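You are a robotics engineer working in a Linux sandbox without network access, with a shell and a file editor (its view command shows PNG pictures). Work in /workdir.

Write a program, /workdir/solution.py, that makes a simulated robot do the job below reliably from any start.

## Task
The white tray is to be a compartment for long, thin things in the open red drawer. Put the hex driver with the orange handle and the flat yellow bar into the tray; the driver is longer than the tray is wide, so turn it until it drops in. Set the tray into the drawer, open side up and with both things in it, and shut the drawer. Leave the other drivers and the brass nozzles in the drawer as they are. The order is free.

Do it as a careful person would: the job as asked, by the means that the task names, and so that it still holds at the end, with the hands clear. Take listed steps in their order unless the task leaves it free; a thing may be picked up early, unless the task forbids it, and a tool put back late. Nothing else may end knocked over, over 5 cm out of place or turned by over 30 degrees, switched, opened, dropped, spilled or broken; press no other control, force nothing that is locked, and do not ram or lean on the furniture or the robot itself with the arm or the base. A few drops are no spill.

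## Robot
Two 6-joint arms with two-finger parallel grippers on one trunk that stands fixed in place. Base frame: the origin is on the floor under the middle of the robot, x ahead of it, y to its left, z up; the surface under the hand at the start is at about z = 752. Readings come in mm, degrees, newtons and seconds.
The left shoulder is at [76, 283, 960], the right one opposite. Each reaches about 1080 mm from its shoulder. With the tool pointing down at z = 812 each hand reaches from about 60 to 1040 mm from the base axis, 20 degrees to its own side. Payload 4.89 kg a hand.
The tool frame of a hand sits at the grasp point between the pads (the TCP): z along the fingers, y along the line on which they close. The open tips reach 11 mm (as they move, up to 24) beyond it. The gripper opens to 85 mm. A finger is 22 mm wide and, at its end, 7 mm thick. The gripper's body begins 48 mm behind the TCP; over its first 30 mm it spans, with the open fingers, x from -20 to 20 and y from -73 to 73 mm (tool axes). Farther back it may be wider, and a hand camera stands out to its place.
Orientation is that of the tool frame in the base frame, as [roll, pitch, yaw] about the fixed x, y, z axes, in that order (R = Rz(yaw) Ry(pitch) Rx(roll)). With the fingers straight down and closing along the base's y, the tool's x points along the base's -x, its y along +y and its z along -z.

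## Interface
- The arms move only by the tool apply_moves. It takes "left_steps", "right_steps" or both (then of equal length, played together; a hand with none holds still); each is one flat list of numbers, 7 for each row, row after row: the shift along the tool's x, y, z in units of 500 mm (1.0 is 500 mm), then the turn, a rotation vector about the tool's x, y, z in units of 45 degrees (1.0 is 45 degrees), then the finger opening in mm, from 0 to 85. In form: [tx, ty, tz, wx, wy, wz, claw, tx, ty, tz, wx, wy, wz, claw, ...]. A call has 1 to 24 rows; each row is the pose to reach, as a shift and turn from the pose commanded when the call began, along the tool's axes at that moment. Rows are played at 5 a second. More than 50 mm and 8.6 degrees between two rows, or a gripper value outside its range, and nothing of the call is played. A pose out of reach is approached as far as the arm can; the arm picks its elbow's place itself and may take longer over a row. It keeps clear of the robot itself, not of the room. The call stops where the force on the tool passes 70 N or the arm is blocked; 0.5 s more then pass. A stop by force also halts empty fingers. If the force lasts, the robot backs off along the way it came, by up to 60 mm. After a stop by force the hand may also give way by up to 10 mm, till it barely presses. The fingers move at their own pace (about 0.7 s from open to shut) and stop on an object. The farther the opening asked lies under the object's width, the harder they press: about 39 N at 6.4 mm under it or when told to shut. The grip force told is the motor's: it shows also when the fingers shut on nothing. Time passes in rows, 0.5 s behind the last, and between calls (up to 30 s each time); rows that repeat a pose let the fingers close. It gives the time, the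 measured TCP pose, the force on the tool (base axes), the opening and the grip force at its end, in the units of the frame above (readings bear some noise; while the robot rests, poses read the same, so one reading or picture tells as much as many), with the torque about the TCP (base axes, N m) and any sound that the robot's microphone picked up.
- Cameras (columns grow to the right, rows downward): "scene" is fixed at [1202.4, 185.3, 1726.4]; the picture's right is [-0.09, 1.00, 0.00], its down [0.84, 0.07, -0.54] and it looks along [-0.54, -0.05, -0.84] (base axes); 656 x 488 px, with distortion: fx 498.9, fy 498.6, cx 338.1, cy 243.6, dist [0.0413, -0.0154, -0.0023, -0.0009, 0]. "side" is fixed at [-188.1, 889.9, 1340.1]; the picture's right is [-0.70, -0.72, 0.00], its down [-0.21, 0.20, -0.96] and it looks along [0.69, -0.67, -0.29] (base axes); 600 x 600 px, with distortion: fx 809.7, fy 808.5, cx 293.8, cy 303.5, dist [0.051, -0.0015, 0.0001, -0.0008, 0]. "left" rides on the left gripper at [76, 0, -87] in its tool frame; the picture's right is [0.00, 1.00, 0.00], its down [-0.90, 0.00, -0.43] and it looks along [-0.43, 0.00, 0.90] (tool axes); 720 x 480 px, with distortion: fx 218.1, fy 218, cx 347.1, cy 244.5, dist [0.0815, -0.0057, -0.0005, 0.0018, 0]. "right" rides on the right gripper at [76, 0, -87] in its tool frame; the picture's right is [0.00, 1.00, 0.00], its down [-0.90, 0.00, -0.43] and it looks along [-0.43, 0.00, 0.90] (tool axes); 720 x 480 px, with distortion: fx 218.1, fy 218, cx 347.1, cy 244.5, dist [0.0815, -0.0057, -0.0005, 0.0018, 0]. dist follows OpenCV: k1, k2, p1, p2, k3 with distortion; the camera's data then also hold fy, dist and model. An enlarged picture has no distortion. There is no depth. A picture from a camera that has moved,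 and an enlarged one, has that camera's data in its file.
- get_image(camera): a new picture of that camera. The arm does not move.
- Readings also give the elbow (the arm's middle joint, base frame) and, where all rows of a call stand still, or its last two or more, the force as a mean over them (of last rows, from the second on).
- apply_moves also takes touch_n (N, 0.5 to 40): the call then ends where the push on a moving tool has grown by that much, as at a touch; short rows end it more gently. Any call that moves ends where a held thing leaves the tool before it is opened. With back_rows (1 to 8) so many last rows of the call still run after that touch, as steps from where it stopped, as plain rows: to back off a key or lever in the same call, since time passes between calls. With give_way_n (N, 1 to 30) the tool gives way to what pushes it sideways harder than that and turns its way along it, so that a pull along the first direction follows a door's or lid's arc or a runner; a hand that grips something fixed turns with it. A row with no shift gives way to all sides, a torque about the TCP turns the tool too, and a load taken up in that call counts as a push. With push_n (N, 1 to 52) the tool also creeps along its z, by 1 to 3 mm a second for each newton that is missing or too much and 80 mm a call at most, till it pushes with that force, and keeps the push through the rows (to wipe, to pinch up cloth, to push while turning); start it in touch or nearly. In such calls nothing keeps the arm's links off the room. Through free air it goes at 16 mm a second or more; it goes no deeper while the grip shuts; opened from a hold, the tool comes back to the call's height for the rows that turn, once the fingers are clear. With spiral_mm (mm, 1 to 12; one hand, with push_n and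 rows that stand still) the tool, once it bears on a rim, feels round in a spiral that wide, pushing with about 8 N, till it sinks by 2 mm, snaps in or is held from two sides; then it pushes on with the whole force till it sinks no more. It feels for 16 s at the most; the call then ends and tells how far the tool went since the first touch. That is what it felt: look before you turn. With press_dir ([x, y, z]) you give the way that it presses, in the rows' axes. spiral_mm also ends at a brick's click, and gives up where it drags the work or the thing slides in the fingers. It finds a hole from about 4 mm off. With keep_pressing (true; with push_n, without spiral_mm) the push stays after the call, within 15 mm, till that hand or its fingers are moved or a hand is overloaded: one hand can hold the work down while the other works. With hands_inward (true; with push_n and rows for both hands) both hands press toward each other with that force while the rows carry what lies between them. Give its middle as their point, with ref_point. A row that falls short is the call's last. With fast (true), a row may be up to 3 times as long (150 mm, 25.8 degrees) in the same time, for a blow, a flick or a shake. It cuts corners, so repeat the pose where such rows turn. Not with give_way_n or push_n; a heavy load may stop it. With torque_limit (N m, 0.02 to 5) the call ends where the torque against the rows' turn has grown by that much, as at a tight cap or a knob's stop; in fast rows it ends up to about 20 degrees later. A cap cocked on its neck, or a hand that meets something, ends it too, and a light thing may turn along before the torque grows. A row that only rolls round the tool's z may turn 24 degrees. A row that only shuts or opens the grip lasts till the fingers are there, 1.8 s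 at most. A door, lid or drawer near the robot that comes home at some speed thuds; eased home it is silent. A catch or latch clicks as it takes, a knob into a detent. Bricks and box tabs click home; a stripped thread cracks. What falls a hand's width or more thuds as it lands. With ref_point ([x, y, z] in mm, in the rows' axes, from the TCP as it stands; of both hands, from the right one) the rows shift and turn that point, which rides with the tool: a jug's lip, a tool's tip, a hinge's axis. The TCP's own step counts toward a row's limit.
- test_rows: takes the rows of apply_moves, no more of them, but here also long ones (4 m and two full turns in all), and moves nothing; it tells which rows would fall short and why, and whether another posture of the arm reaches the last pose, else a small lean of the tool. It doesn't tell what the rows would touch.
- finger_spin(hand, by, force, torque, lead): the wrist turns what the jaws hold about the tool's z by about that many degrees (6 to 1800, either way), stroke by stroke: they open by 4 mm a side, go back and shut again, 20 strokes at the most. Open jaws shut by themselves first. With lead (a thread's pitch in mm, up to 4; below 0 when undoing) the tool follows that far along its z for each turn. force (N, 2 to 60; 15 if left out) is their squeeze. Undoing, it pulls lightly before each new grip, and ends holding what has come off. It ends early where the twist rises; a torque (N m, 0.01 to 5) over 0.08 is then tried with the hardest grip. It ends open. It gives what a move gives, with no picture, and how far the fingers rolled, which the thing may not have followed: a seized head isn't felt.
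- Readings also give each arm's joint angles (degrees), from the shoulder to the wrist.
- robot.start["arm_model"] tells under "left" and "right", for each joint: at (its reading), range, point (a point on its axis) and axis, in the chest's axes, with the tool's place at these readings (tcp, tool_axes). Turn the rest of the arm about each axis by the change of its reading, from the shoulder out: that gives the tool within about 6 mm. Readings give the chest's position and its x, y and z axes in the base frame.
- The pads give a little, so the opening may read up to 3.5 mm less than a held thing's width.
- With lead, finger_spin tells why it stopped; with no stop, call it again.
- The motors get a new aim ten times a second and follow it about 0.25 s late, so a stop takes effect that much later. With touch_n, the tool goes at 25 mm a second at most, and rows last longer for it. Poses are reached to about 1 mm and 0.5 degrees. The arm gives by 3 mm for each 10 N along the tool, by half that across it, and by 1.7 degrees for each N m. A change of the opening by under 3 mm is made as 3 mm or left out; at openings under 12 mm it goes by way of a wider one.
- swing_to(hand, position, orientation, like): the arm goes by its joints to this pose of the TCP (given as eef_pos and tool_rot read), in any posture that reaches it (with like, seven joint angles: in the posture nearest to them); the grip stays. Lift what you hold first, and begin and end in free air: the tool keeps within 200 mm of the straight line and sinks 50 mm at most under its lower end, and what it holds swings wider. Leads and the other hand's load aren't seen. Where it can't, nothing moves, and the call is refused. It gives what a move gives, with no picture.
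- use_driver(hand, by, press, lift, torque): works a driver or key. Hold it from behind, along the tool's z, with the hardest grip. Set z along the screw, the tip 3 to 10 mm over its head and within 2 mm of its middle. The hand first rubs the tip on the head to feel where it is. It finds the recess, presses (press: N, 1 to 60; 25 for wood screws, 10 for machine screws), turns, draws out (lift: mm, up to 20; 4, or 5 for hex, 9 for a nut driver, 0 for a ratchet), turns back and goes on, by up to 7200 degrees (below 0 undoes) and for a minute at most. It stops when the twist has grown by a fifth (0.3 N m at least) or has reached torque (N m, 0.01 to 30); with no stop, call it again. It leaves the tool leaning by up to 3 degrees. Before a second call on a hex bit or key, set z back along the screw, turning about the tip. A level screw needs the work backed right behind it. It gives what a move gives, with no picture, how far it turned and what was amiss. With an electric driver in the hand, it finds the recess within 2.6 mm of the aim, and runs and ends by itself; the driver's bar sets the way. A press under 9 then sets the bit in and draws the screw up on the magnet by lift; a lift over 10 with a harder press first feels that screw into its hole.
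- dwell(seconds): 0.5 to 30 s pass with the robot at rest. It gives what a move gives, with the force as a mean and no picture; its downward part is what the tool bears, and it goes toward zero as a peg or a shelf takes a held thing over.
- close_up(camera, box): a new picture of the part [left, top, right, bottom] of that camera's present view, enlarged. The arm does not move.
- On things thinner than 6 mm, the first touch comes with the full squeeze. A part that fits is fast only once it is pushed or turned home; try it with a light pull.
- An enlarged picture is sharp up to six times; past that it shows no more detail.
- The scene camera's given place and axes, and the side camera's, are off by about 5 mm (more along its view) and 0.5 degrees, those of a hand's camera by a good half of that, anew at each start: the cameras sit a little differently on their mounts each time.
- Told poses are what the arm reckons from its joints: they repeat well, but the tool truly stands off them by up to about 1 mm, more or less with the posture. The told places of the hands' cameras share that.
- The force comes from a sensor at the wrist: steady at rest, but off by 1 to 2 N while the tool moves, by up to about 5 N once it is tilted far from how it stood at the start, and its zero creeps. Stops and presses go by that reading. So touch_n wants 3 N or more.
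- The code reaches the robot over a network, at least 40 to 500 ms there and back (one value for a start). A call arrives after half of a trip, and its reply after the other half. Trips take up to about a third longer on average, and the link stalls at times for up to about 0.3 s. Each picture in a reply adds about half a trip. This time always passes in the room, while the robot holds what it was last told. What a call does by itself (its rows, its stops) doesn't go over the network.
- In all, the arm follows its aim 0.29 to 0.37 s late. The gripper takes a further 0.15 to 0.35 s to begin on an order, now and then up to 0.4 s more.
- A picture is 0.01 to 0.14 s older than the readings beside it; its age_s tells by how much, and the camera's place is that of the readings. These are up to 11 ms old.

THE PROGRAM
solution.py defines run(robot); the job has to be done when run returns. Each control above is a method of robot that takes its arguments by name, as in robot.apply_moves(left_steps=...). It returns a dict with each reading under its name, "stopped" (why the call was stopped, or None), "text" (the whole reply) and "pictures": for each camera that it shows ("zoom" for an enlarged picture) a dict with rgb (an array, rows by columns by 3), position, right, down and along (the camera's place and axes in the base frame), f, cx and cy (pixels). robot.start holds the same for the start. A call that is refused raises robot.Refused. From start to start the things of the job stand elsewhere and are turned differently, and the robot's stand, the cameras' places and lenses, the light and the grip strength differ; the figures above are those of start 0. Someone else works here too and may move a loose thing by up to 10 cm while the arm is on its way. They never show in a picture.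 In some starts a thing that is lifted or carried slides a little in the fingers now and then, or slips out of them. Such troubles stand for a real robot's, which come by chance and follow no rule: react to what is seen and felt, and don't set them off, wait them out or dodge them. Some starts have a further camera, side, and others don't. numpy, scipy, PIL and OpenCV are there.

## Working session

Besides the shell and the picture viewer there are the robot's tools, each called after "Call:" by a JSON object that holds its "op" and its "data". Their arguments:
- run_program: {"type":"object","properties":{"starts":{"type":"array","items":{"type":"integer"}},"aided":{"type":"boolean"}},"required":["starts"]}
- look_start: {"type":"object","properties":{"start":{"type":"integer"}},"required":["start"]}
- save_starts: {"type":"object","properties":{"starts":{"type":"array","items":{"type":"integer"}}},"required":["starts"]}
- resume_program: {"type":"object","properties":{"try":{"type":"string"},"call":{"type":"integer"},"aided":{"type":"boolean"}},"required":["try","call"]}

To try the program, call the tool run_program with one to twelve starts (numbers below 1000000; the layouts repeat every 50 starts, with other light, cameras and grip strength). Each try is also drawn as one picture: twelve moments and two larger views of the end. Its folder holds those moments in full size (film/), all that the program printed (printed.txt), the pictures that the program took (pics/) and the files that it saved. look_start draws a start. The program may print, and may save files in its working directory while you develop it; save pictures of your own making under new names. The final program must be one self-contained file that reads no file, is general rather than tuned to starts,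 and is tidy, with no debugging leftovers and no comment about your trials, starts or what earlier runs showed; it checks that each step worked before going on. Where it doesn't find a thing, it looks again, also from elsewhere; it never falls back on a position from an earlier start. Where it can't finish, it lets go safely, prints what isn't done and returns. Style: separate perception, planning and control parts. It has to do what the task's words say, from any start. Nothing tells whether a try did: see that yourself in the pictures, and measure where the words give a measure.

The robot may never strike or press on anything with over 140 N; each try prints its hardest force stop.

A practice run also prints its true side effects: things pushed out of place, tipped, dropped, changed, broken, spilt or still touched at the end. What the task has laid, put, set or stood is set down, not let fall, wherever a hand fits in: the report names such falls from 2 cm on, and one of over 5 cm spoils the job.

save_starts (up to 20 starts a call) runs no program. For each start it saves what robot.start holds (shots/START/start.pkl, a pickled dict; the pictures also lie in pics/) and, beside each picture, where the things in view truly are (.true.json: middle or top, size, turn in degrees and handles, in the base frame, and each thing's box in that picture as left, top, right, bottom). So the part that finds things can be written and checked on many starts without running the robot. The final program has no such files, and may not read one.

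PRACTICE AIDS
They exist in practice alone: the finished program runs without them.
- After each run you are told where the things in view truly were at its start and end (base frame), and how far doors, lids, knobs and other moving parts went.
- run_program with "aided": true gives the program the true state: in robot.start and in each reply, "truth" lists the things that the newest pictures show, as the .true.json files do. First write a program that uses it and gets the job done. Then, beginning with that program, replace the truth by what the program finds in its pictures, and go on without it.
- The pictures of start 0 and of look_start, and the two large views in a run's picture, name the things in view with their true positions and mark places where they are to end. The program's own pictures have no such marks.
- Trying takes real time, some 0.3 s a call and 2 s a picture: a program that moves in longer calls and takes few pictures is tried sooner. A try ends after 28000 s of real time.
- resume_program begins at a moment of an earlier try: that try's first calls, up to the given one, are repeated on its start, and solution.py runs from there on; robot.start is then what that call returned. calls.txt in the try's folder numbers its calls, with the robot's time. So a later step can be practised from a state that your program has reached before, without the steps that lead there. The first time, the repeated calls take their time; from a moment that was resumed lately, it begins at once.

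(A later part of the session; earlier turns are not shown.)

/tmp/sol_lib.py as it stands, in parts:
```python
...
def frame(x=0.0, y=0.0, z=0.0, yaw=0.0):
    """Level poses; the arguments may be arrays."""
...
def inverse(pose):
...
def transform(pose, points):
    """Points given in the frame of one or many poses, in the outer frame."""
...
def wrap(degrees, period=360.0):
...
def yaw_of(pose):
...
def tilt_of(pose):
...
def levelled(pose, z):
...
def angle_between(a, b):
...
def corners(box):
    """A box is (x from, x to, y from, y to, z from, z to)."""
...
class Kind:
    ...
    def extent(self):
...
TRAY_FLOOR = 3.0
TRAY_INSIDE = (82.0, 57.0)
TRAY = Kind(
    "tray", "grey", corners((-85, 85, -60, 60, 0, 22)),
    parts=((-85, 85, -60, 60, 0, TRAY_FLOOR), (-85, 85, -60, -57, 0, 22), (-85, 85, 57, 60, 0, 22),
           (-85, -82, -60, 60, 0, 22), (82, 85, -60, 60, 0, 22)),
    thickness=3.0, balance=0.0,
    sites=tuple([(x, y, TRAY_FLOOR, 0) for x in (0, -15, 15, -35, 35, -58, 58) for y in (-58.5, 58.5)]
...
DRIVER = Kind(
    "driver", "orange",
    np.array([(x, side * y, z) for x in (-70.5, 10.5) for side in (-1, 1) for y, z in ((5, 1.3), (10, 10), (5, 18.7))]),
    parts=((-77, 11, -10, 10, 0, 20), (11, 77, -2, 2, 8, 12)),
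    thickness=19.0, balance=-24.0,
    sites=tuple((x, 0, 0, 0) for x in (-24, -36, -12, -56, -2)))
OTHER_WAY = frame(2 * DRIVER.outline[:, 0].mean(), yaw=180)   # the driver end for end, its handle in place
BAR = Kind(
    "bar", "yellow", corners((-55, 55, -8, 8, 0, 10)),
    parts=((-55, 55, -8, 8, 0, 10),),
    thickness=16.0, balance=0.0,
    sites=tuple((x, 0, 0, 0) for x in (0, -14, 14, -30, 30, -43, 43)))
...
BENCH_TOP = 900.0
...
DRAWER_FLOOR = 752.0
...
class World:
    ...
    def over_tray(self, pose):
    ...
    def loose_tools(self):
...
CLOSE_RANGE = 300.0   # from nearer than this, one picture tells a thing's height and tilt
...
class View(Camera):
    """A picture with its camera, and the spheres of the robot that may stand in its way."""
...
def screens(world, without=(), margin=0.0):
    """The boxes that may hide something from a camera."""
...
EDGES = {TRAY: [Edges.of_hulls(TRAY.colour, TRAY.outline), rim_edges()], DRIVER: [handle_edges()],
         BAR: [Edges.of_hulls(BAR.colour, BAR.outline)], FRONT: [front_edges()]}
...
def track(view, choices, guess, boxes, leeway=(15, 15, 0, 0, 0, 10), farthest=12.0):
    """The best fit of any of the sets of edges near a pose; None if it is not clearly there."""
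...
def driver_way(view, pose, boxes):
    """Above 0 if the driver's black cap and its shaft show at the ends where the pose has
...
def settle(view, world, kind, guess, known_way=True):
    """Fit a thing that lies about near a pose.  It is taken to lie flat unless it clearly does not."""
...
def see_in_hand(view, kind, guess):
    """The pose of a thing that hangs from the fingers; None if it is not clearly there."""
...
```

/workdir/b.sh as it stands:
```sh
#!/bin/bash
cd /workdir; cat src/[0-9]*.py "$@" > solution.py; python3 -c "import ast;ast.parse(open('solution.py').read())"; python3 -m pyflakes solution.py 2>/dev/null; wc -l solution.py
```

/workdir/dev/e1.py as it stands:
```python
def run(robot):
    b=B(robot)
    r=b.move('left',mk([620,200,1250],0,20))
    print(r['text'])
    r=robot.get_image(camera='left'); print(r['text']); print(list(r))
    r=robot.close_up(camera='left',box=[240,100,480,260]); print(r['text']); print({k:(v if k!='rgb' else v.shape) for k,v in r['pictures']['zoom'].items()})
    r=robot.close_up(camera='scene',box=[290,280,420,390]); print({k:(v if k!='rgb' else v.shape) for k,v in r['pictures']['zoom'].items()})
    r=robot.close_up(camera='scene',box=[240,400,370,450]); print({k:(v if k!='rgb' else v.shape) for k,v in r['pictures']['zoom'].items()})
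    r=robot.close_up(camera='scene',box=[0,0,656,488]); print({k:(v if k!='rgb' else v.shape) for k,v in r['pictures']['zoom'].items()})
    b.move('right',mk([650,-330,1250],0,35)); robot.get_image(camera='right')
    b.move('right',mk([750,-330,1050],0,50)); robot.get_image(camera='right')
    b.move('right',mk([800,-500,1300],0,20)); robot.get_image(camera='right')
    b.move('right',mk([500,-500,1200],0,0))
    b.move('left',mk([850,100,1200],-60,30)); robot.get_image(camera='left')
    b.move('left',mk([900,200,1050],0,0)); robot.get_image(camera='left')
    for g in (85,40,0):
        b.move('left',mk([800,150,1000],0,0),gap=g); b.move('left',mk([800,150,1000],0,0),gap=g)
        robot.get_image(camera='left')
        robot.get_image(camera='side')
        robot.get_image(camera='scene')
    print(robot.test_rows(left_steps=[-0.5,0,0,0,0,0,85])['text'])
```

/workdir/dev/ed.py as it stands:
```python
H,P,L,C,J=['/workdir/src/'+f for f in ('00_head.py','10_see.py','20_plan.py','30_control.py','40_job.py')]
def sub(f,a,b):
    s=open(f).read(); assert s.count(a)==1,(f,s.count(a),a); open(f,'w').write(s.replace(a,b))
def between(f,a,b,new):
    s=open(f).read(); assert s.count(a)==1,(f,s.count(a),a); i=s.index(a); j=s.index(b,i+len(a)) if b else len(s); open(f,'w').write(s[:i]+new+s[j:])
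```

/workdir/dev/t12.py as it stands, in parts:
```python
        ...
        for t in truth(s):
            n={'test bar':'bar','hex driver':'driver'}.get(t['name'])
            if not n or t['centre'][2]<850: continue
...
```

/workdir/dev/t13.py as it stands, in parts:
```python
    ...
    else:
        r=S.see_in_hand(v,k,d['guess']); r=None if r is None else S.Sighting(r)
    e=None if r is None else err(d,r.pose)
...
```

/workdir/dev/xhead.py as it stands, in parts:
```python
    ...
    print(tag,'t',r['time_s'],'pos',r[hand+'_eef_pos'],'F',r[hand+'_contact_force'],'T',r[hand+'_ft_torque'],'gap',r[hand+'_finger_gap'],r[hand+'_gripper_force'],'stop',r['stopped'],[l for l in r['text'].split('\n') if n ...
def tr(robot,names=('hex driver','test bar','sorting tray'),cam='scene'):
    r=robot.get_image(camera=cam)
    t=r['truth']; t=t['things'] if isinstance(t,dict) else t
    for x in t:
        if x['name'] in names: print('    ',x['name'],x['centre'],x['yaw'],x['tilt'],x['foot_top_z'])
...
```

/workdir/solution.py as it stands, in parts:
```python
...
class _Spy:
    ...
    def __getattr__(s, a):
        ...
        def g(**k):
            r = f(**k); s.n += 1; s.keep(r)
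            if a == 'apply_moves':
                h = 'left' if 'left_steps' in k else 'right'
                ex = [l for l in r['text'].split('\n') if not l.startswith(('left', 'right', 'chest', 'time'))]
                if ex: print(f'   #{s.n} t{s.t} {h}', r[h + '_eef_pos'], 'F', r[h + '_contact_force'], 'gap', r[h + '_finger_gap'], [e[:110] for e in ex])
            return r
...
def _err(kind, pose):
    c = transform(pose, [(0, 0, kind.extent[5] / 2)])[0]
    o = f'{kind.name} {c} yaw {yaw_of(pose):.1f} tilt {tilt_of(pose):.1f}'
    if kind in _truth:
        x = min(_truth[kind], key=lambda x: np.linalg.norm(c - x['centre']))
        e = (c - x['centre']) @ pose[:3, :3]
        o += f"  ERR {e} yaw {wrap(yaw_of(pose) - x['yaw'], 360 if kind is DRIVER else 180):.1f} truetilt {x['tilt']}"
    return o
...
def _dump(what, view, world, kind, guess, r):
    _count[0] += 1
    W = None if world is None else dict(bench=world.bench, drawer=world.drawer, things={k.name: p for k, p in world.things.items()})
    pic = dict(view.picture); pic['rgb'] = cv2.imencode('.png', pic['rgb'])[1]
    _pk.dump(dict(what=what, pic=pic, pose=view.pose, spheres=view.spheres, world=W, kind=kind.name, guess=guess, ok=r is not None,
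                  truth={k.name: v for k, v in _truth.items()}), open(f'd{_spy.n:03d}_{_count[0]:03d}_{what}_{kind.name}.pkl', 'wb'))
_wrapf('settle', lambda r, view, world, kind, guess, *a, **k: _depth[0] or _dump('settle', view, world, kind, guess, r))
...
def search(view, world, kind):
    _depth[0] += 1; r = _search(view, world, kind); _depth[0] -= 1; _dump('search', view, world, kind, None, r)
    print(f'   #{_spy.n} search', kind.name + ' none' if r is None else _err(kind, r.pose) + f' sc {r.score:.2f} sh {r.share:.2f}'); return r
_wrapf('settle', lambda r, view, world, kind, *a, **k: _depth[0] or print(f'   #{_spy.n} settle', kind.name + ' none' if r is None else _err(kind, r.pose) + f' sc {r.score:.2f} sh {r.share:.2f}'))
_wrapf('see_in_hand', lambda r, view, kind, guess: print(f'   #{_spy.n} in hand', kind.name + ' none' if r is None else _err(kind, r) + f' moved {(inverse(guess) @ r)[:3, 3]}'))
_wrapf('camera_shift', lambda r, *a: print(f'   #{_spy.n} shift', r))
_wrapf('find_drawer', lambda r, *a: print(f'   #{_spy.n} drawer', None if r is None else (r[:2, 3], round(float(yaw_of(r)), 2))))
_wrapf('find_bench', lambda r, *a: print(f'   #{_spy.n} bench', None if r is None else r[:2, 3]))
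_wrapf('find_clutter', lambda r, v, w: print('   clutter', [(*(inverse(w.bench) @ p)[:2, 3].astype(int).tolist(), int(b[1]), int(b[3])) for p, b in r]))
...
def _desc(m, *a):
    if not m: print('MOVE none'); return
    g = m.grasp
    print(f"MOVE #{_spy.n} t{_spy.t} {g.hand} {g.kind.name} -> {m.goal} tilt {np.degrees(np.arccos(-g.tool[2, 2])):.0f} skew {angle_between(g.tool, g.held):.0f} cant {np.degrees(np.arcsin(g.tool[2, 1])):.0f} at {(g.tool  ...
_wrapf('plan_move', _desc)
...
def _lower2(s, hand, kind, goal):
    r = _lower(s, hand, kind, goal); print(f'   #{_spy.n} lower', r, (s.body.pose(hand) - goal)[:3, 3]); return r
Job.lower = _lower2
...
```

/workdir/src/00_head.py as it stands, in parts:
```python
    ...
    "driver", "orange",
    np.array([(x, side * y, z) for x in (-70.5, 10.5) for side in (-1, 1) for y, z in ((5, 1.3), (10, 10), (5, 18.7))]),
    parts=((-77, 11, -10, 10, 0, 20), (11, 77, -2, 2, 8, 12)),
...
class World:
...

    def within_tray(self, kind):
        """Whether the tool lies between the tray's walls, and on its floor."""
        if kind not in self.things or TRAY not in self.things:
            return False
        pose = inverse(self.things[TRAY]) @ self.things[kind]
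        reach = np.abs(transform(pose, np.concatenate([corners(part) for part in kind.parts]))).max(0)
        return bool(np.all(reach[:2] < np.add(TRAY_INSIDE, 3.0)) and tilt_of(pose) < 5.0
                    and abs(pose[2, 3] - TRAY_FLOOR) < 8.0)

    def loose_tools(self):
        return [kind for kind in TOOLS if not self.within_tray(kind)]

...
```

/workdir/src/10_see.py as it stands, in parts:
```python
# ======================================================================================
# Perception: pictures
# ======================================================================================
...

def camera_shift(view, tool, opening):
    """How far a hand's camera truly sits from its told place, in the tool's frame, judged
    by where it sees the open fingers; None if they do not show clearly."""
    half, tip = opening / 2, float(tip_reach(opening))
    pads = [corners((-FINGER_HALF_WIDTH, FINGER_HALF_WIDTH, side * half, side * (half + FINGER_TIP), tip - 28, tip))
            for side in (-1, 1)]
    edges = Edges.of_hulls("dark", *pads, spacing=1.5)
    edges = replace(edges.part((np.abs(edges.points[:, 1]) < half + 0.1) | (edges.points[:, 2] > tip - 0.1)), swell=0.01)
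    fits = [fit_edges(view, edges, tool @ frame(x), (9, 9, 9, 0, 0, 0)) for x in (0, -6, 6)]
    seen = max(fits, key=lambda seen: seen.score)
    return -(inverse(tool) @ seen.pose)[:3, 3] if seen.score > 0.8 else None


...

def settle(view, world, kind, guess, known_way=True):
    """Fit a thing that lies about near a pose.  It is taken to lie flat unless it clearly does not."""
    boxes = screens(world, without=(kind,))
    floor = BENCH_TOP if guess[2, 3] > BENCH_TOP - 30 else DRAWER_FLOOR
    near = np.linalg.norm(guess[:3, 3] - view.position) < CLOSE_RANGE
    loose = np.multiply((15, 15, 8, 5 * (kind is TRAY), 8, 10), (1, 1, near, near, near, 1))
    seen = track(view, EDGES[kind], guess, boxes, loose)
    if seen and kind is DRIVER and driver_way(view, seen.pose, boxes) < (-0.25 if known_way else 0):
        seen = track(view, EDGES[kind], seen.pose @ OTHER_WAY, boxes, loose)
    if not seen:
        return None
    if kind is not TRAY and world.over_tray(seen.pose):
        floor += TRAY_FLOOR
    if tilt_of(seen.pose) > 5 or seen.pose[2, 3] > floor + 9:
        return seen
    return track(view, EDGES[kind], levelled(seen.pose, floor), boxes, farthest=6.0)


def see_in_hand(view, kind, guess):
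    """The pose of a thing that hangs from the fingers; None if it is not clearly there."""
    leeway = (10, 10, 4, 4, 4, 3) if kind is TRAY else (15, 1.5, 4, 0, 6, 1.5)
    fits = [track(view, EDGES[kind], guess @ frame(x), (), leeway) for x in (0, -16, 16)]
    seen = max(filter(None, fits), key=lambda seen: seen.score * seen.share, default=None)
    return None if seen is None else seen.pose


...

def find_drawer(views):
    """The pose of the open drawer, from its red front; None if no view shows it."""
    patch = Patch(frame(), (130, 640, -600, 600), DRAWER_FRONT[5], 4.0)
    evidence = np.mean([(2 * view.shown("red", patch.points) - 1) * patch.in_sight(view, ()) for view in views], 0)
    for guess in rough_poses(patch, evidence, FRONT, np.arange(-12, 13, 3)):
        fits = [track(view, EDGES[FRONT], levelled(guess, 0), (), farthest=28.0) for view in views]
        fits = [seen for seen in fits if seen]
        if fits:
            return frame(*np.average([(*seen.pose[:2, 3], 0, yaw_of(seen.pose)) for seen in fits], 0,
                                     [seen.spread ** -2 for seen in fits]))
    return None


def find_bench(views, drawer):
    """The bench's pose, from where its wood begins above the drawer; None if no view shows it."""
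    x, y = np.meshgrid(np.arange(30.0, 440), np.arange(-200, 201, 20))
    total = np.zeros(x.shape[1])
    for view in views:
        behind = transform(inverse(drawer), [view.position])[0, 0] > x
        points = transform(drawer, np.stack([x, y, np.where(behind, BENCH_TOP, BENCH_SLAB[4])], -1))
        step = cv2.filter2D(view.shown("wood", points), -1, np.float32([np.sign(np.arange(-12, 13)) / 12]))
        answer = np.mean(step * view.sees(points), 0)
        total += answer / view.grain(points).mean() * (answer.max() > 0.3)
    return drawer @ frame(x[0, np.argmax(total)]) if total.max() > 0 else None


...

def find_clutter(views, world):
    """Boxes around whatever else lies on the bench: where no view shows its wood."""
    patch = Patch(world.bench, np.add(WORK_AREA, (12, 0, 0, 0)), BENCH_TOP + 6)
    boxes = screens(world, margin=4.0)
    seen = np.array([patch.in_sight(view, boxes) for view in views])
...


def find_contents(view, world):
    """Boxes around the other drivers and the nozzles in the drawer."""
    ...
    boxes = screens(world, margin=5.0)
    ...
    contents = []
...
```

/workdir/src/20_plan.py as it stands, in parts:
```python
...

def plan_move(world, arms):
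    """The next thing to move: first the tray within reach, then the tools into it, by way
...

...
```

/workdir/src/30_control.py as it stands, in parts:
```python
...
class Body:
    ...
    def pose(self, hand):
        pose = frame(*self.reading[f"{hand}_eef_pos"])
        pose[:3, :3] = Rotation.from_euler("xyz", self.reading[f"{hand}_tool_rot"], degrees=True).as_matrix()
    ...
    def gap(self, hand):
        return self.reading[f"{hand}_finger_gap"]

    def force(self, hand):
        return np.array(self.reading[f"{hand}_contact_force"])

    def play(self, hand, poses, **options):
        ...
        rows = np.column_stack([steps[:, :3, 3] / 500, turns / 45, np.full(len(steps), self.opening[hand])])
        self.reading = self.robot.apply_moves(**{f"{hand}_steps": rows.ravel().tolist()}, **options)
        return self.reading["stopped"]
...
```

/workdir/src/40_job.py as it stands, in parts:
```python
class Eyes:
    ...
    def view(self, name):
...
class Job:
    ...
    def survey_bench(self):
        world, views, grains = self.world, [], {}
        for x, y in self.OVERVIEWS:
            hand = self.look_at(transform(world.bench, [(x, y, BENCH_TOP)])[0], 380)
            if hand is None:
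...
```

```bash
cd /workdir; cut -c1-170 runs/008_start2/printed.txt | head -75
```

```text
   #0 shift [ 0.1  0.1 -3. ]
   #0 shift [0.4 0.9 5.4]
   #0 drawer (array([327.6, -36.3]), 0.14)
   #0 bench [627.6 -35.5]
   #3 shift [ 0.3  0.5 -3.1]
   #3 drawer (array([327.2, -30.3]), 0.44)
   #3 bench [626.2 -28.1]
   contents [(79, 119, -78, 77, 10), (270, 113, -75, 77, 10), (171, -29, 90, 5, 4), (172, -82, 90, 5, 5), (172, -121, 90, 5, 5), (169, -174, 90, 6, 6), (170, -211, 90, 6,
   #6 shift [-0.   0.8  4.9]
   #6 search tray none
   #6 search driver [839.7 135.3 910. ] yaw -16.0 tilt 0.0  ERR [-1.6  0.9  0. ] yaw -0.0 truetilt 0 sc 1.00 sh 1.00
   #7 settle driver [839.7 135.1 910. ] yaw -16.2 tilt 0.0  ERR [-1.6  0.7  0. ] yaw -0.2 truetilt 0 sc 0.96 sh 1.00
   #7 search bar none
   #10 shift None
   #10 search tray none
   #10 search driver none
   #10 search bar [ 825.3 -269.   905. ] yaw 20.7 tilt 0.0  ERR [ 1.2 -0.4  0. ] yaw -0.3 truetilt 0 sc 1.00 sh 1.00
   #11 settle bar [ 825.3 -269.9  905. ] yaw 21.0 tilt 0.0  ERR [ 0.9 -1.3  0. ] yaw 0.0 truetilt 0 sc 1.00 sh 1.00
   #12 search tray [805.7 -12.2 911. ] yaw 172.6 tilt 0.0  ERR [-3.2  3.9  0. ] yaw 0.6 truetilt 0 sc 1.00 sh 1.00
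   #14 shift [-0.   0.8 -3. ]
   #14 search tray [803.5  -8.6 911. ] yaw 172.6 tilt 0.0  ERR [-0.5  0.5  0. ] yaw 0.6 truetilt 0 sc 1.00 sh 1.00
   #15 settle tray [803.5  -8.9 911. ] yaw 172.5 tilt 0.0  ERR [-0.6  0.8  0. ] yaw 0.5 truetilt 0 sc 1.00 sh 1.00
   clutter [(492, 541, 25, 23), (364, 496, 70, 38), (473, 445, 30, 28), (429, 347, 21, 16), (357, 287, 21, 16), (500, 255, 25, 18), (467, 98, 26, 14)]
MOVE #15 t30.5 left driver -> tray tilt 0 skew 0 cant 0 at [-24.   0.] open 37 bal 1 cost 0
   #18 settle driver [841.4 133.5 910. ] yaw -16.2 tilt 0.0  ERR [ 0.5 -0.4  0. ] yaw -0.2 truetilt 0 sc 0.99 sh 1.00
   #23 in hand driver [841.6 134.2 945.3] yaw -16.1 tilt 1.0  ERR [-0.2 -0.9 -0.7] yaw -0.1 truetilt 1 moved [-0.6 -0.2 -0.6]
   #25 in hand driver [801.5 -26.7 948.8] yaw -7.8 tilt 1.1  ERR [ 1.5 -0.5 -1.3] yaw 0.2 truetilt 1 moved [ 1.8  0.  -1.4]
   #25 settle tray [803.9  -8.5 911. ] yaw 172.1 tilt 0.0  ERR [-1.   0.4  0. ] yaw 0.1 truetilt 0 sc 1.00 sh 0.64
   #27 t57.3 left [777.2, -21.9, 929.3] F [0.2, 0.8, 2.4] gap 19.2 ['stopped in row 3 (left hand): the force on the tool changed by as much as was asked; the commanded po
   #27 lower True [ 0.4 -0.2 -1.5]
   #30 settle tray [804.1  -8.6 911. ] yaw 172.1 tilt 0.0  ERR [-1.2  0.5  0. ] yaw 0.1 truetilt 0 sc 1.00 sh 0.66
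   #30 settle driver [801.  -25.3 913. ] yaw -7.7 tilt 0.0  ERR [ 0.1 -0.3  0. ] yaw 0.3 truetilt 0 sc 0.98 sh 1.00
MOVE #30 t60.6 right bar -> tray tilt 24 skew 0 cant 0 at [4. 0.] open 34 bal 1 cost 14
   #33 settle bar [ 825.2 -267.8  905. ] yaw 21.2 tilt 0.0  ERR [1.6 0.7 0. ] yaw 0.2 truetilt 0 sc 1.00 sh 1.00
   #38 in hand bar [ 826.3 -266.5  940.3] yaw 21.4 tilt 0.3  ERR [1.7 0.9 0.3] yaw 0.4 truetilt 0 moved [0.9 0.5 0.5]
   #40 in hand bar [810.2  16.1 941.7] yaw -7.7 tilt 0.9  ERR [ 4.1  0.7 -2.4] yaw 0.3 truetilt 0 moved [ 2.6 -0.6 -2.7]
   #40 settle tray [803.7  -7.6 911. ] yaw 172.5 tilt 0.0  ERR [-0.7 -0.5  0. ] yaw 0.5 truetilt 0 sc 0.99 sh 0.72
   #42 t87.3 right [798.3, 18.6, 931.2] F [-1.3, -0.9, 2.3] gap 16.1 ['stopped in row 3 (right hand): the force on the tool changed by as much as was asked; the commanded
   #42 lower True [ 0.4  0.1 -2.3]
   #45 settle tray [804.6  -7.6 911. ] yaw 172.5 tilt 0.0  ERR [-1.5 -0.6  0. ] yaw 0.5 truetilt 0 sc 1.00 sh 0.76
   #45 settle bar [804.9  18.  908. ] yaw -7.7 tilt 0.0  ERR [1.9 0.3 0. ] yaw 0.3 truetilt 0 sc 0.90 sh 1.00
MOVE #45 t90.7 right tray -> drawer tilt 0 skew 0 cant 0 at [ 0. 58.] open 21 bal 1 cost 11
   #48 settle tray [802.3  -8.3 911. ] yaw 172.5 tilt 0.0  ERR [0.6 0.4 0. ] yaw 0.5 truetilt 0 sc 1.00 sh 0.79
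   #48 settle driver [797.8 -24.7 913. ] yaw -6.9 tilt 0.0  ERR [-3.3 -0.1  0. ] yaw 1.1 truetilt 0 sc 0.93 sh 0.55
   #48 settle bar [798.5  25.4 893.4] yaw -3.5 tilt 9.6  ERR [ -2.4   7.  -15.2] yaw 4.5 truetilt 0 sc 0.99 sh 0.89
   #53 in hand tray [802.4  -8.2 947.9] yaw 172.5 tilt 1.8  ERR [0.6 0.3 0.9] yaw 0.5 truetilt 0 moved [0.4 0.4 0.9]
Setback: the tray cannot be brought to its place.
   #54 t111.5 right [795.0, -66.0, 928.8] F [0.5, 0.6, 0.6] gap 2.9 ['stopped in row 3 (right hand): the force on the tool changed by as much as was asked; the commanded 
MOVE none
   #60 shift [0.3 0.9 5. ]
   #60 search tray none
   #60 search driver none
   #60 search bar none
   #63 shift None
   #63 search tray none
   #63 search driver [799.9 -26.1 913. ] yaw -6.7 tilt 0.0  ERR [-1.  -1.3  0. ] yaw 1.3 truetilt 0 sc 0.89 sh 1.00
   #64 settle driver [800.8 -26.5 913. ] yaw -7.2 tilt 0.0  ERR [ 0.  -1.5  0. ] yaw 0.8 truetilt 0 sc 0.90 sh 1.00
   #64 search bar none
   clutter [(493, 542, 23, 22), (364, 496, 70, 38), (473, 445, 30, 28), (429, 348, 22, 15), (357, 288, 21, 17), (499, 254, 23, 18), (467, 98, 27, 14), (222, 41, 8, 7), (2
Setback: no way was found to take the next thing.
MOVE none
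   #67 shift [-0.1  0.8  5.2]
   #67 search tray none
   #67 search driver none
   #67 search bar none
   #70 shift [ 0.4  0.5 -3. ]
   #70 search tray [803.3  -7.8 911. ] yaw 172.4 tilt 0.0  ERR [-0.3 -0.2  0. ] yaw 0.4 truetilt 0 sc 1.00 sh 1.00
   #71 settle tray [802.8  -6.9 911. ] yaw 172.5 tilt 0.0  ERR [ 0.3 -1.1  0. ] yaw 0.5 truetilt 0 sc 1.00 sh 1.00
   #71 search driver [798.3 -25.3 913. ] yaw -9.3 tilt 0.0  ERR [-2.6 -0.8  0. ] yaw -1.3 truetilt 0 sc 0.89 sh 1.00
   #72 settle driver [799.3 -23.7 913. ] yaw -7.5 tilt 0.0  ERR [-1.8  1.1  0. ] yaw 0.5 truetilt 0 sc 0.99 sh 1.00
   #72 search bar none
   clutter [(490, 538, 22, 22), (364, 496, 70, 38), (474, 444, 28, 28), (429, 347, 22, 15), (354, 287, 18, 16), (499, 254, 23, 18), (467, 98, 27, 12)]
Setback: no way was found to take the next thing.
MOVE none
   #75 shift None
```

```bash
cd /workdir/dev; python3 - <<'E'
from ed import *
between(P,'def settle(','def see_in_hand(','''def settle(view, world, kind, guess, known_way=True):
    """Fit a thing that lies about near a pose.  It is taken to lie flat unless it clearly does not."""
    boxes = screens(world, without=(kind,))
    floor = BENCH_TOP if guess[2, 3] > BENCH_TOP - 30 else DRAWER_FLOOR
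    near = np.linalg.norm(guess[:3, 3] - view.position) < CLOSE_RANGE
    loose = np.multiply((15, 15, 6, 4 * (kind is TRAY), 6, 10), (1, 1, near, near, near, 1))
    seen = track(view, EDGES[kind], guess, boxes, loose)
    if seen and kind is DRIVER and driver_way(view, seen.pose, boxes) < (-0.25 if known_way else 0):
        seen = track(view, EDGES[kind], seen.pose @ OTHER_WAY, boxes, loose)
    if not seen:
        return None
    in_tray = kind is not TRAY and world.over_tray(seen.pose)
    floor += TRAY_FLOOR * in_tray
    askew = tilt_of(seen.pose) > 2.8 and seen.pose[2, 3] > floor + 2 or seen.pose[2, 3] > floor + 7
    if askew and in_tray and world.wall_gap(kind, seen.pose) < 1.5:
        return seen
    flat = track(view, EDGES[kind], levelled(seen.pose, floor), boxes, farthest=8.0)
    if flat and (flat.score > seen.score - 0.12 or not askew):
        return flat
    return seen if askew else replace(seen, pose=levelled(seen.pose, floor))


''')
between(H,'    def within_tray(','    def loose_tools(','''    def wall_gap(self, kind, pose):
        """How far a tool keeps from the tray's walls; below 0 it reaches over them."""
        points = transform(inverse(self.things[TRAY]) @ pose, np.concatenate([corners(part) for part in kind.parts]))
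        return np.min(TRAY_INSIDE - np.abs(points[:, :2]))

    def within_tray(self, kind):
        """Whether the tool lies between the tray's walls, and on its floor."""
        if kind not in self.things or TRAY not in self.things:
            return False
        pose = inverse(self.things[TRAY]) @ self.things[kind]
        return bool(self.wall_gap(kind, self.things[kind]) > -4 and tilt_of(pose) < 2.8
                    and abs(pose[2, 3] - TRAY_FLOOR) < 7)

''')
sub(H,'for x in (-70.5, 10.5)','for x in (-71, 10)')
sub(J,'''        world, views, grains = self.world, [], {}
''','''        world, views, grains = self.world, [], {}
        world.things.clear()
''')
E
cat > spy.py <<'E'


# ---- development only ----
import time as _time
import pickle as _pk
import builtins as _bi
np.set_printoptions(suppress=True, precision=1, linewidth=200)
_truth = {}
_logf = open('log.txt', 'w')
def _log(*a): _bi.print(*a, file=_logf, flush=True)
_printed = [0]
def print(*a):
    _log(*a); _printed[0] += 1
    if _printed[0] < 6 or not a[0].startswith('Setback'): _bi.print(*a)
_names = {'sorting tray': TRAY, 'hex driver': DRIVER, 'test bar': BAR}
class _Spy:
    def __init__(s, robot): s._r = robot; s.n = 0; s.t = 0; s.keep(robot.start)
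    def keep(s, r):
        s.t = r.get('time_s', s.t)
        t = r.get('truth'); t = t['things'] if isinstance(t, dict) else t
        if t and r.get('pictures'):
            _truth.clear()
            for x in t:
                if x['name'] in _names: _truth.setdefault(_names[x['name']], []).append(x)
    def __getattr__(s, a):
        f = getattr(s._r, a)
        if a in ('start', 'Refused'): return f
        def g(**k):
            r = f(**k); s.n += 1; s.keep(r)
            if a == 'apply_moves':
                h = 'left' if 'left_steps' in k else 'right'
                ex = [l for l in r['text'].split('\n') if not l.startswith(('left', 'right', 'chest', 'time'))]
                ex = [e.replace('the force on the tool changed by as much as was asked; the commanded pose now li', 'TOUCH|').split('|')[0] for e in ex]
                if ex: _log(f'   #{s.n} t{s.t} {h}', r[h + '_eef_pos'], 'F', r[h + '_contact_force'], 'gap', r[h + '_finger_gap'], [e[:140] for e in ex])
            return r
        return g
def _err(kind, pose):
    c = transform(pose, [(0, 0, kind.extent[5] / 2)])[0]
    o = f'{kind.name} {c} yaw {yaw_of(pose):.1f} tilt {tilt_of(pose):.1f}'
    if kind in _truth:
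        x = min(_truth[kind], key=lambda x: np.linalg.norm(c - x['centre']))
        e = (c - x['centre']) @ pose[:3, :3]
        o += f"  ERR {e} yaw {wrap(yaw_of(pose) - x['yaw'], 360 if kind is DRIVER else 180):.1f} tt {x['tilt']}"
    return o
def _wrapf(name, after):
    f = globals()[name]
    def g(*a, **k):
        r = f(*a, **k); after(r, *a, **k); return r
    globals()[name] = g
_depth = [0]
_init = View.__init__
def _init2(s, picture): _init(s, picture); s.picture = picture
View.__init__ = _init2
_count = [0]
def _world(world):
    return None if world is None else dict(bench=world.bench, drawer=world.drawer, things={k.name: p for k, p in world.things.items()}, clutter=world.clutter, contents=world.contents)
def _dump(what, view, world, kind, guess, r):
    _count[0] += 1
    if _count[0] > 70: return
    pic = dict(view.picture); pic['rgb'] = cv2.imencode('.png', pic['rgb'])[1]
    _pk.dump(dict(what=what, pic=pic, pose=view.pose, spheres=view.spheres, world=_world(world), kind=kind.name, guess=guess, ok=r is not None,
                  truth={k.name: v for k, v in _truth.items()}), open(f'd{_spy.n:03d}_{_count[0]:03d}_{what}_{kind.name}.pkl', 'wb'))
_wrapf('settle', lambda r, view, world, kind, guess, *a, **k: _depth[0] or _dump('settle', view, world, kind, guess, r))
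_wrapf('see_in_hand', lambda r, view, kind, guess: _dump('hand', view, None, kind, guess, r))
_search = search
def search(view, world, kind):
    _depth[0] += 1; r = _search(view, world, kind); _depth[0] -= 1; _dump('search', view, world, kind, None, r)
    _log(f'   #{_spy.n} search', kind.name + ' none' if r is None else _err(kind, r.pose) + f' sc {r.score:.2f} sh {r.share:.2f}'); return r
_wrapf('settle', lambda r, view, world, kind, *a, **k: _depth[0] or _log(f'   #{_spy.n} settle', kind.name + ' none' if r is None else _err(kind, r.pose) + f' sc {r.score:.2f} sh {r.share:.2f}'))
_wrapf('see_in_hand', lambda r, view, kind, guess: _log(f'   #{_spy.n} in hand', kind.name + ' none' if r is None else _err(kind, r) + f' moved {(inverse(guess) @ r)[:3, 3]}'))
_wrapf('camera_shift', lambda r, *a: _log(f'   #{_spy.n} shift', r))
_wrapf('find_drawer', lambda r, *a: _log(f'   #{_spy.n} drawer', None if r is None else (r[:2, 3], round(float(yaw_of(r)), 2))))
_wrapf('find_bench', lambda r, *a: _log(f'   #{_spy.n} bench', None if r is None else r[:2, 3]))
_wrapf('find_clutter', lambda r, v, w: _log('   clutter', [(*(inverse(w.bench) @ p)[:2, 3].astype(int).tolist(), int(b[1]), int(b[3])) for p, b in r]))
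_wrapf('find_contents', lambda r, v, w: _log('   contents', [(*(inverse(w.drawer) @ p)[:2, 3].astype(int).tolist(), int(yaw_of(p)), int(b[1]), int(b[3])) for p, b in r]))
def _desc(m, world, arms):
    _pk.dump(_world(world), open(f'w{_spy.n:03d}.pkl', 'wb'))
    if not m: _log(f'MOVE #{_spy.n} none'); return
    g = m.grasp
    _log(f"MOVE #{_spy.n} t{_spy.t} {g.hand} {g.kind.name} -> {m.goal} tilt {np.degrees(np.arccos(-g.tool[2, 2])):.0f} skew {angle_between(g.tool, g.held):.0f} cant {np.degrees(np.arcsin(g.tool[2, 1])):.0f} at {(g.tool @ frame(z=24))[:2, 3].round(0)} open {g.opening:.0f} bal {int(g.balanced)} cost {g.cost:.0f}")
_wrapf('plan_move', _desc)
_lower = Job.lower
def _lower2(s, hand, kind, goal, *a, **k):
    r = _lower(s, hand, kind, goal, *a, **k); _log(f'   #{_spy.n} lower', r, (s.body.pose(hand) - goal)[:3, 3]); return r
Job.lower = _lower2
_run = run
def run(robot):
    global _spy
    _spy = _Spy(robot); t = _time.process_time(); _run(_spy); print(f'calls {_spy.n} time {_spy.t} cpu {round(_time.process_time() - t)}')
E
cd ..; ./b.sh dev/spy.py; cd dev; time python3 t13.py '../runs/008*/d*settle*.pkl' '../runs/008_start0/d*search*.pkl'
```

```text
1772 solution.py
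008_start0/d047_028_search_bar.pkl was False now [-2.3 -3.7  0.  -0.5  0.   0. ] (np.float64(1.0), np.float64(1.0)) dist 872
008_start1/d009_006_settle_bar.pkl was True now [ 1.1 -4.2  0.   0.3  0.   0. ] (np.float64(1.0), np.float64(0.85)) dist 625
008_start1/d161_108_settle_bar.pkl was False now None None dist 215
008_start2/d076_044_settle_tray.pkl was True now [-0.6  4.4  0.   0.1  0.   0. ] (np.float64(1.0), np.float64(1.0)) dist 516
008_start2/d088_057_settle_driver.pkl was True now [-1.2  3.7  0.   2.   0.   0. ] (np.float64(0.94), np.float64(1.0)) dist 477
('search', 'bar') 23 found 9 mean [-0.2 -0.9  0.   0.3] sd [1.6 1.5 0.  0.5]
('search', 'driver') 2 found 1 mean [0.  2.1 0.  0.8] sd [0. 0. 0. 0.]
('search', 'tray') 2 found 1 mean [-0.2 -0.8  0.   0.4] sd [0. 0. 0. 0.]
('settle', 'bar') 14 found 13 mean [ 0.7 -0.7  0.   0.3] sd [1.1 1.2 0.  0.3]
('settle', 'driver') 35 found 35 mean [-0.5  0.2  0.   0.3] sd [0.9 1.1 0.  0.7]
('settle', 'tray') 41 found 41 mean [-0.3  0.4  0.   0.3] sd [0.7 1.1 0.  0.4]
real	0m23.440s
user	0m23.195s
sys	0m0.196s
```

Call:
{"op": "run_program", "data": {"starts": [0,1,2], "aided": true}}

```text
start 0: the program ran to its end; ended at 206 s after 86 calls; force stops 0; side effects: none; picture: runs/009_start0/film.png
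truly, at the start (base frame, mm): hex driver middle [1020.0, 121.0, 910.0], turned 95.0 degrees; white sorting tray top [859.0, 187.0, 903.0], turned -91.0 degrees; test bar middle [748.0, 88.0, 905.0], turned 90.0 degrees; sorting tray middle [859.0, 187.0, 911.0], turned -91.0 degrees; inside of the third island drawer top [594.0, 17.0, 752.0], turned -90.0 degrees; third island drawer middle [536.0, 17.0, 784.0], slid to 300.0 (shut 0.0, open 312.0); brass nozzle middle [548.0, -103.0, 762.0], turned -84.0 degrees; brass nozzle middle [549.0, -64.0, 762.0], turned -76.0 degrees; brass nozzle middle [547.0, -157.0, 762.0], turned -104.0 degrees; hex driver middle [647.0, 132.0, 762.0], turned -77.0 degrees; brass nozzle middle [548.0, -193.0, 762.0], turned -77.0 degrees; brass nozzle middle [548.0, -10.0, 762.0], turned -97.0 degrees; hex driver middle [456.0, 137.0, 762.0], turned -78.0 degrees
truly, at the end (base frame, mm): hex driver middle [836.0, 120.0, 765.0], turned 102.0 degrees; test bar middle [877.0, 130.0, 760.0], turned 101.0 degrees; sorting tray middle [853.0, 123.0, 763.0], turned -79.0 degrees; third island drawer middle [836.0, 17.0, 784.0], slid to -0.0 (shut 0.0, open 312.0)
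truly, parts that move: third island drawer slides from 0 (shut) to 312 (open) mm: 300 at the start, -0 to 300 on the way, -0 at the end; white printer gantry slides from -100 (shut) to 10 (open) mm: -0 at the start, -0 to -0 on the way, -0 at the end; white printer print head slides from -90 (shut) to 90 (open) mm: 0 at the start, 0 to 0 on the way, 0 at the end; white printer model dial turns from 0 (shut) to 60 (open) degrees: -0 at the start, -0 to -0 on the way, -0 at the end; white printer bed carriage slides from -50 (shut) to 30 (open) mm: -0 at the start, -0 to -0 on the way, -0 at the end; third pull-out board slides from 0 (shut) to 300 (open) mm: 0 at the start, 0 to 0 on the way, 0 at the end; second island drawer slides from 0 (shut) to 312 (open) mm: 0 at the start, 0 to 0 on the way, 0 at the end
Setback: the tray cannot be brought to its place.
Setback: the tray cannot be taken as planned.
Done: both things lie in the tray, the tray is in the drawer, and the drawer is shut.
calls 86 time 206.0 cpu 17

start 1: the program ran to its end; ended at 318 s after 146 calls; force stops 0; side effects: none; picture: runs/009_start1/film.png
truly, at the start (base frame, mm): hex driver middle [834.0, 417.0, 910.0], turned 178.0 degrees; white sorting tray top [759.0, 224.0, 903.0], turned 166.0 degrees; test bar middle [899.0, -219.0, 905.0], turned -116.0 degrees; sorting tray middle [759.0, 224.0, 911.0], turned 166.0 degrees; inside of the third island drawer top [594.0, 17.0, 752.0], turned -90.0 degrees; third island drawer middle [536.0, 17.0, 784.0], slid to 300.0 (shut 0.0, open 312.0); brass nozzle middle [548.0, -193.0, 762.0], turned -77.0 degrees; brass nozzle middle [547.0, -157.0, 762.0], turned -104.0 degrees; brass nozzle middle [548.0, -103.0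, 762.0], turned -84.0 degrees; brass nozzle middle [549.0, -64.0, 762.0], turned -76.0 degrees; brass nozzle middle [548.0, -10.0, 762.0], turned -97.0 degrees; printed cube middle [895.0, 310.0, 914.0], turned 0.0 degrees
truly, at the end (base frame, mm): hex driver middle [835.0, 126.0, 765.0], turned 102.0 degrees; test bar middle [875.0, 137.0, 760.0], turned 103.0 degrees; sorting tray middle [852.0, 126.0, 763.0], turned 102.0 degrees; third island drawer middle [836.0, 17.0, 784.0], slid to -0.0 (shut 0.0, open 312.0)
truly, parts that move: third island drawer slides from 0 (shut) to 312 (open) mm: 300 at the start, -0 to 300 on the way, -0 at the end; white printer model dial turns from 0 (shut) to 60 (open) degrees: -0 at the start, -0 to -0 on the way, -0 at the end; white printer gantry slides from -100 (shut) to 10 (open) mm: -0 at the start, -0 to -0 on the way, -0 at the end; white printer print head slides from -90 (shut) to 90 (open) mm: 0 at the start, 0 to 0 on the way, 0 at the end; white printer bed carriage slides from -50 (shut) to 30 (open) mm: -0 at the start, -0 to -0 on the way, -0 at the end; second island drawer slides from 0 (shut) to 312 (open) mm: 0 at the start, 0 to 0 on the way, 0 at the end; third pull-out board slides from 0 (shut) to 300 (open) mm: 0 at the start, 0 to 0 on the way, 0 at the end; second pull-out board slides from 0 (shut) to 300 (open) mm: 0 at the start, 0 to 0 on the way, 0 at the end
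Setback: the tray cannot be brought to its place.
Setback: the tray cannot be taken as planned.
Setback: the driver cannot be taken as planned.
Setback: the fingers missed the driver.
Setback: the tray cannot be brought to its place.
Done: both things lie in the tray, the tray is in the drawer, and the drawer is shut.
calls 146 time 317.7 cpu 34

start 2: the program ran to its end; ended at 325 s after 144 calls; force stops 0; side effects: none; picture: runs/009_start2/film.png
truly, at the start (base frame, mm): hex driver middle [841.0, 134.0, 910.0], turned -16.0 degrees; white sorting tray top [803.0, -8.0, 903.0], turned 172.0 degrees; test bar middle [824.0, -269.0, 905.0], turned -159.0 degrees; sorting tray middle [803.0, -8.0, 911.0], turned 172.0 degrees; inside of the third island drawer top [544.0, -33.0, 752.0], turned -90.0 degrees; third island drawer middle [486.0, -33.0, 784.0], slid to 300.0 (shut 0.0, open 312.0); brass nozzle middle [497.0, -207.0, 762.0], turned -104.0 degrees; brass nozzle middle [498.0, -243.0, 762.0], turned -77.0 degrees; brass nozzle middle [498.0, -153.0, 762.0], turned -84.0 degrees; brass nozzle middle [499.0, -114.0, 762.0], turned -76.0 degrees; brass nozzle middle [498.0, -60.0, 762.0], turned -97.0 degrees; hex driver middle [406.0, 87.0, 762.0], turned -78.0 degrees; hex driver middle [597.0, 82.0, 762.0], turned -77.0 degrees
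truly, at the end (base frame, mm): hex driver middle [819.0, 80.0, 765.0], turned -84.0 degrees; test bar middle [836.0, 87.0, 760.0], turned 95.0 degrees; sorting tray middle [804.0, 75.0, 763.0], turned 103.0 degrees; third island drawer middle [786.0, -33.0, 784.0], slid to -0.0 (shut 0.0, open 312.0)
truly, parts that move: third island drawer slides from 0 (shut) to 312 (open) mm: 300 at the start, -0 to 300 on the way, -0 at the end; white printer gantry slides from -100 (shut) to 10 (open) mm: -0 at the start, -0 to -0 on the way, -0 at the end; white printer print head slides from -90 (shut) to 90 (open) mm: 0 at the start, 0 to 0 on the way, 0 at the end; white printer model dial turns from 0 (shut) to 60 (open) degrees: -0 at the start, -0 to -0 on the way, -0 at the end; white printer bed carriage slides from -50 (shut) to 30 (open) mm: -0 at the start, -0 to -0 on the way, -0 at the end; third pull-out board slides from 0 (shut) to 300 (open) mm: 0 at the start, 0 to 0 on the way, 0 at the end; second island drawer slides from 0 (shut) to 312 (open) mm: 0 at the start, 0 to 0 on the way, 0 at the end; white printer home button slides from 0 (shut) to 3 (open) mm: -0 at the start, -0 to -0 on the way, -0 at the end
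Setback: the tray cannot be brought to its place.
Setback: the tray cannot be taken as planned.
Setback: the fingers met something above the driver.
Setback: the bar cannot be seen where expected.
Setback: the tray cannot be brought to its place.
Done: both things lie in the tray, the tray is in the drawer, and the drawer is shut.
calls 144 time 325.0 cpu 99
```

```bash
cd /workdir; cut -c1-150 runs/009_start0/log.txt | sed -n '38,120p'
```

```text
   #42 settle bar [884.4 188.  908. ] yaw 89.2 tilt 0.0  ERR [-1.  -0.4  0. ] yaw 0.2 tt 0 sc 0.95 sh 1.00
MOVE #42 t90.9 left tray -> drawer tilt 0 skew 0 cant 0 at [ 0. 58.] open 21 bal 1 cost 10
   #45 settle tray [859.1 188.1 911. ] yaw 89.4 tilt 0.0  ERR [ 1.1 -0.1  0. ] yaw 0.4 tt 0 sc 1.00 sh 0.78
   #45 settle driver [841.7 188.4 913. ] yaw 89.2 tilt 0.0  ERR [1.4 0.3 0. ] yaw 0.2 tt 0 sc 0.96 sh 1.00
   #45 settle bar [885.9 189.9 908. ] yaw 89.7 tilt 0.0  ERR [ 0.9 -1.8  0. ] yaw 0.7 tt 0 sc 0.98 sh 1.00
   #50 in hand tray [858.6 189.  946.4] yaw 89.9 tilt 1.2  ERR [ 1.  -0.6  0.4] yaw -0.1 tt 0 moved [0.6 0.4 0. ]
   #52 in hand tray [552.7 123.9 798.5] yaw 101.8 tilt 0.5  ERR [1.  0.1 0.5] yaw 0.8 tt 1 moved [ 0.4  0.2 -0.2]
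Setback: the tray cannot be brought to its place.
   #53 t118.1 left [496.0, 111.3, 781.2] F [0.6, -0.9, -1.1] gap 2.7 ['stopped in row 3 (left hand): TOUCH']
MOVE #55 t121.6 right tray -> drawer tilt 0 skew 0 cant 0 at [ 0. 58.] open 21 bal 1 cost 10
   #58 settle tray [553.7 122.7 763. ] yaw 101.2 tilt 0.0  ERR [-0.4 -0.6  0. ] yaw 0.2 tt 0 sc 1.00 sh 0.84
   #58 settle driver [534.8 112.  782.1] yaw 97.5 tilt 16.0  ERR [-11.2   2.1  14.6] yaw -3.5 tt 0 sc 0.87 sh 1.00
   #58 settle bar none
   #59 search bar [578.6 129.8 760. ] yaw 101.3 tilt 0.0  ERR [-0.5 -1.6  0. ] yaw 0.3 tt 0 sc 1.00 sh 1.00
Setback: the tray cannot be taken as planned.
MOVE #59 t133.9 left driver -> tray tilt 0 skew 0 cant 0 at [-24.   0.] open 37 bal 1 cost 1
   #62 settle driver [536.4 119.5 765. ] yaw 101.5 tilt 0.0  ERR [ 0.4 -0.5  0. ] yaw 0.5 tt 0 sc 0.99 sh 1.00
   #64 settle driver [536.4 119.4 765. ] yaw 101.5 tilt 0.0  ERR [ 0.3 -0.4  0. ] yaw 0.5 tt 0 sc 0.98 sh 1.00
   #69 in hand driver [536.1 119.7 800.4] yaw 101.6 tilt 1.3  ERR [-0.3 -0.  -0.6] yaw 0.6 tt 1 moved [-0.4  0.2 -0.8]
   #71 in hand driver [537.4 118.8 800.6] yaw 101.1 tilt 0.1  ERR [-0.3 -0.4 -0.4] yaw 0.1 tt 1 moved [-0.1  0.3 -0.1]
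   #71 settle tray [553. 123. 763.] yaw 102.1 tilt 0.0  ERR [-0.  0.  0.] yaw 1.1 tt 0 sc 0.92 sh 0.61
   #73 t162.7 left [541.6, 95.9, 781.1] F [0.2, -0.1, 0.0] gap 19.1 ['stopped in row 3 (left hand): TOUCH']
   #73 lower True [-0.2 -0.   0.1]
   #76 settle tray [553.2 123.2 763. ] yaw 102.1 tilt 0.0  ERR [ 0.2 -0.2  0. ] yaw 1.1 tt 0 sc 0.95 sh 0.65
   #76 settle driver [536.2 119.8 765. ] yaw 102.3 tilt 0.0  ERR [-0.2 -0.1  0. ] yaw 0.3 tt 0 sc 0.98 sh 1.00
   #84 t199.7 left [659.5, 19.7, 864.8] F [-1.5, -1.5, 0.2] gap 0.0 ['stopped in row 9 (left hand): TOUCH']
Done: both things lie in the tray, the tray is in the drawer, and the drawer is shut.
calls 86 time 206.0 cpu 17
```

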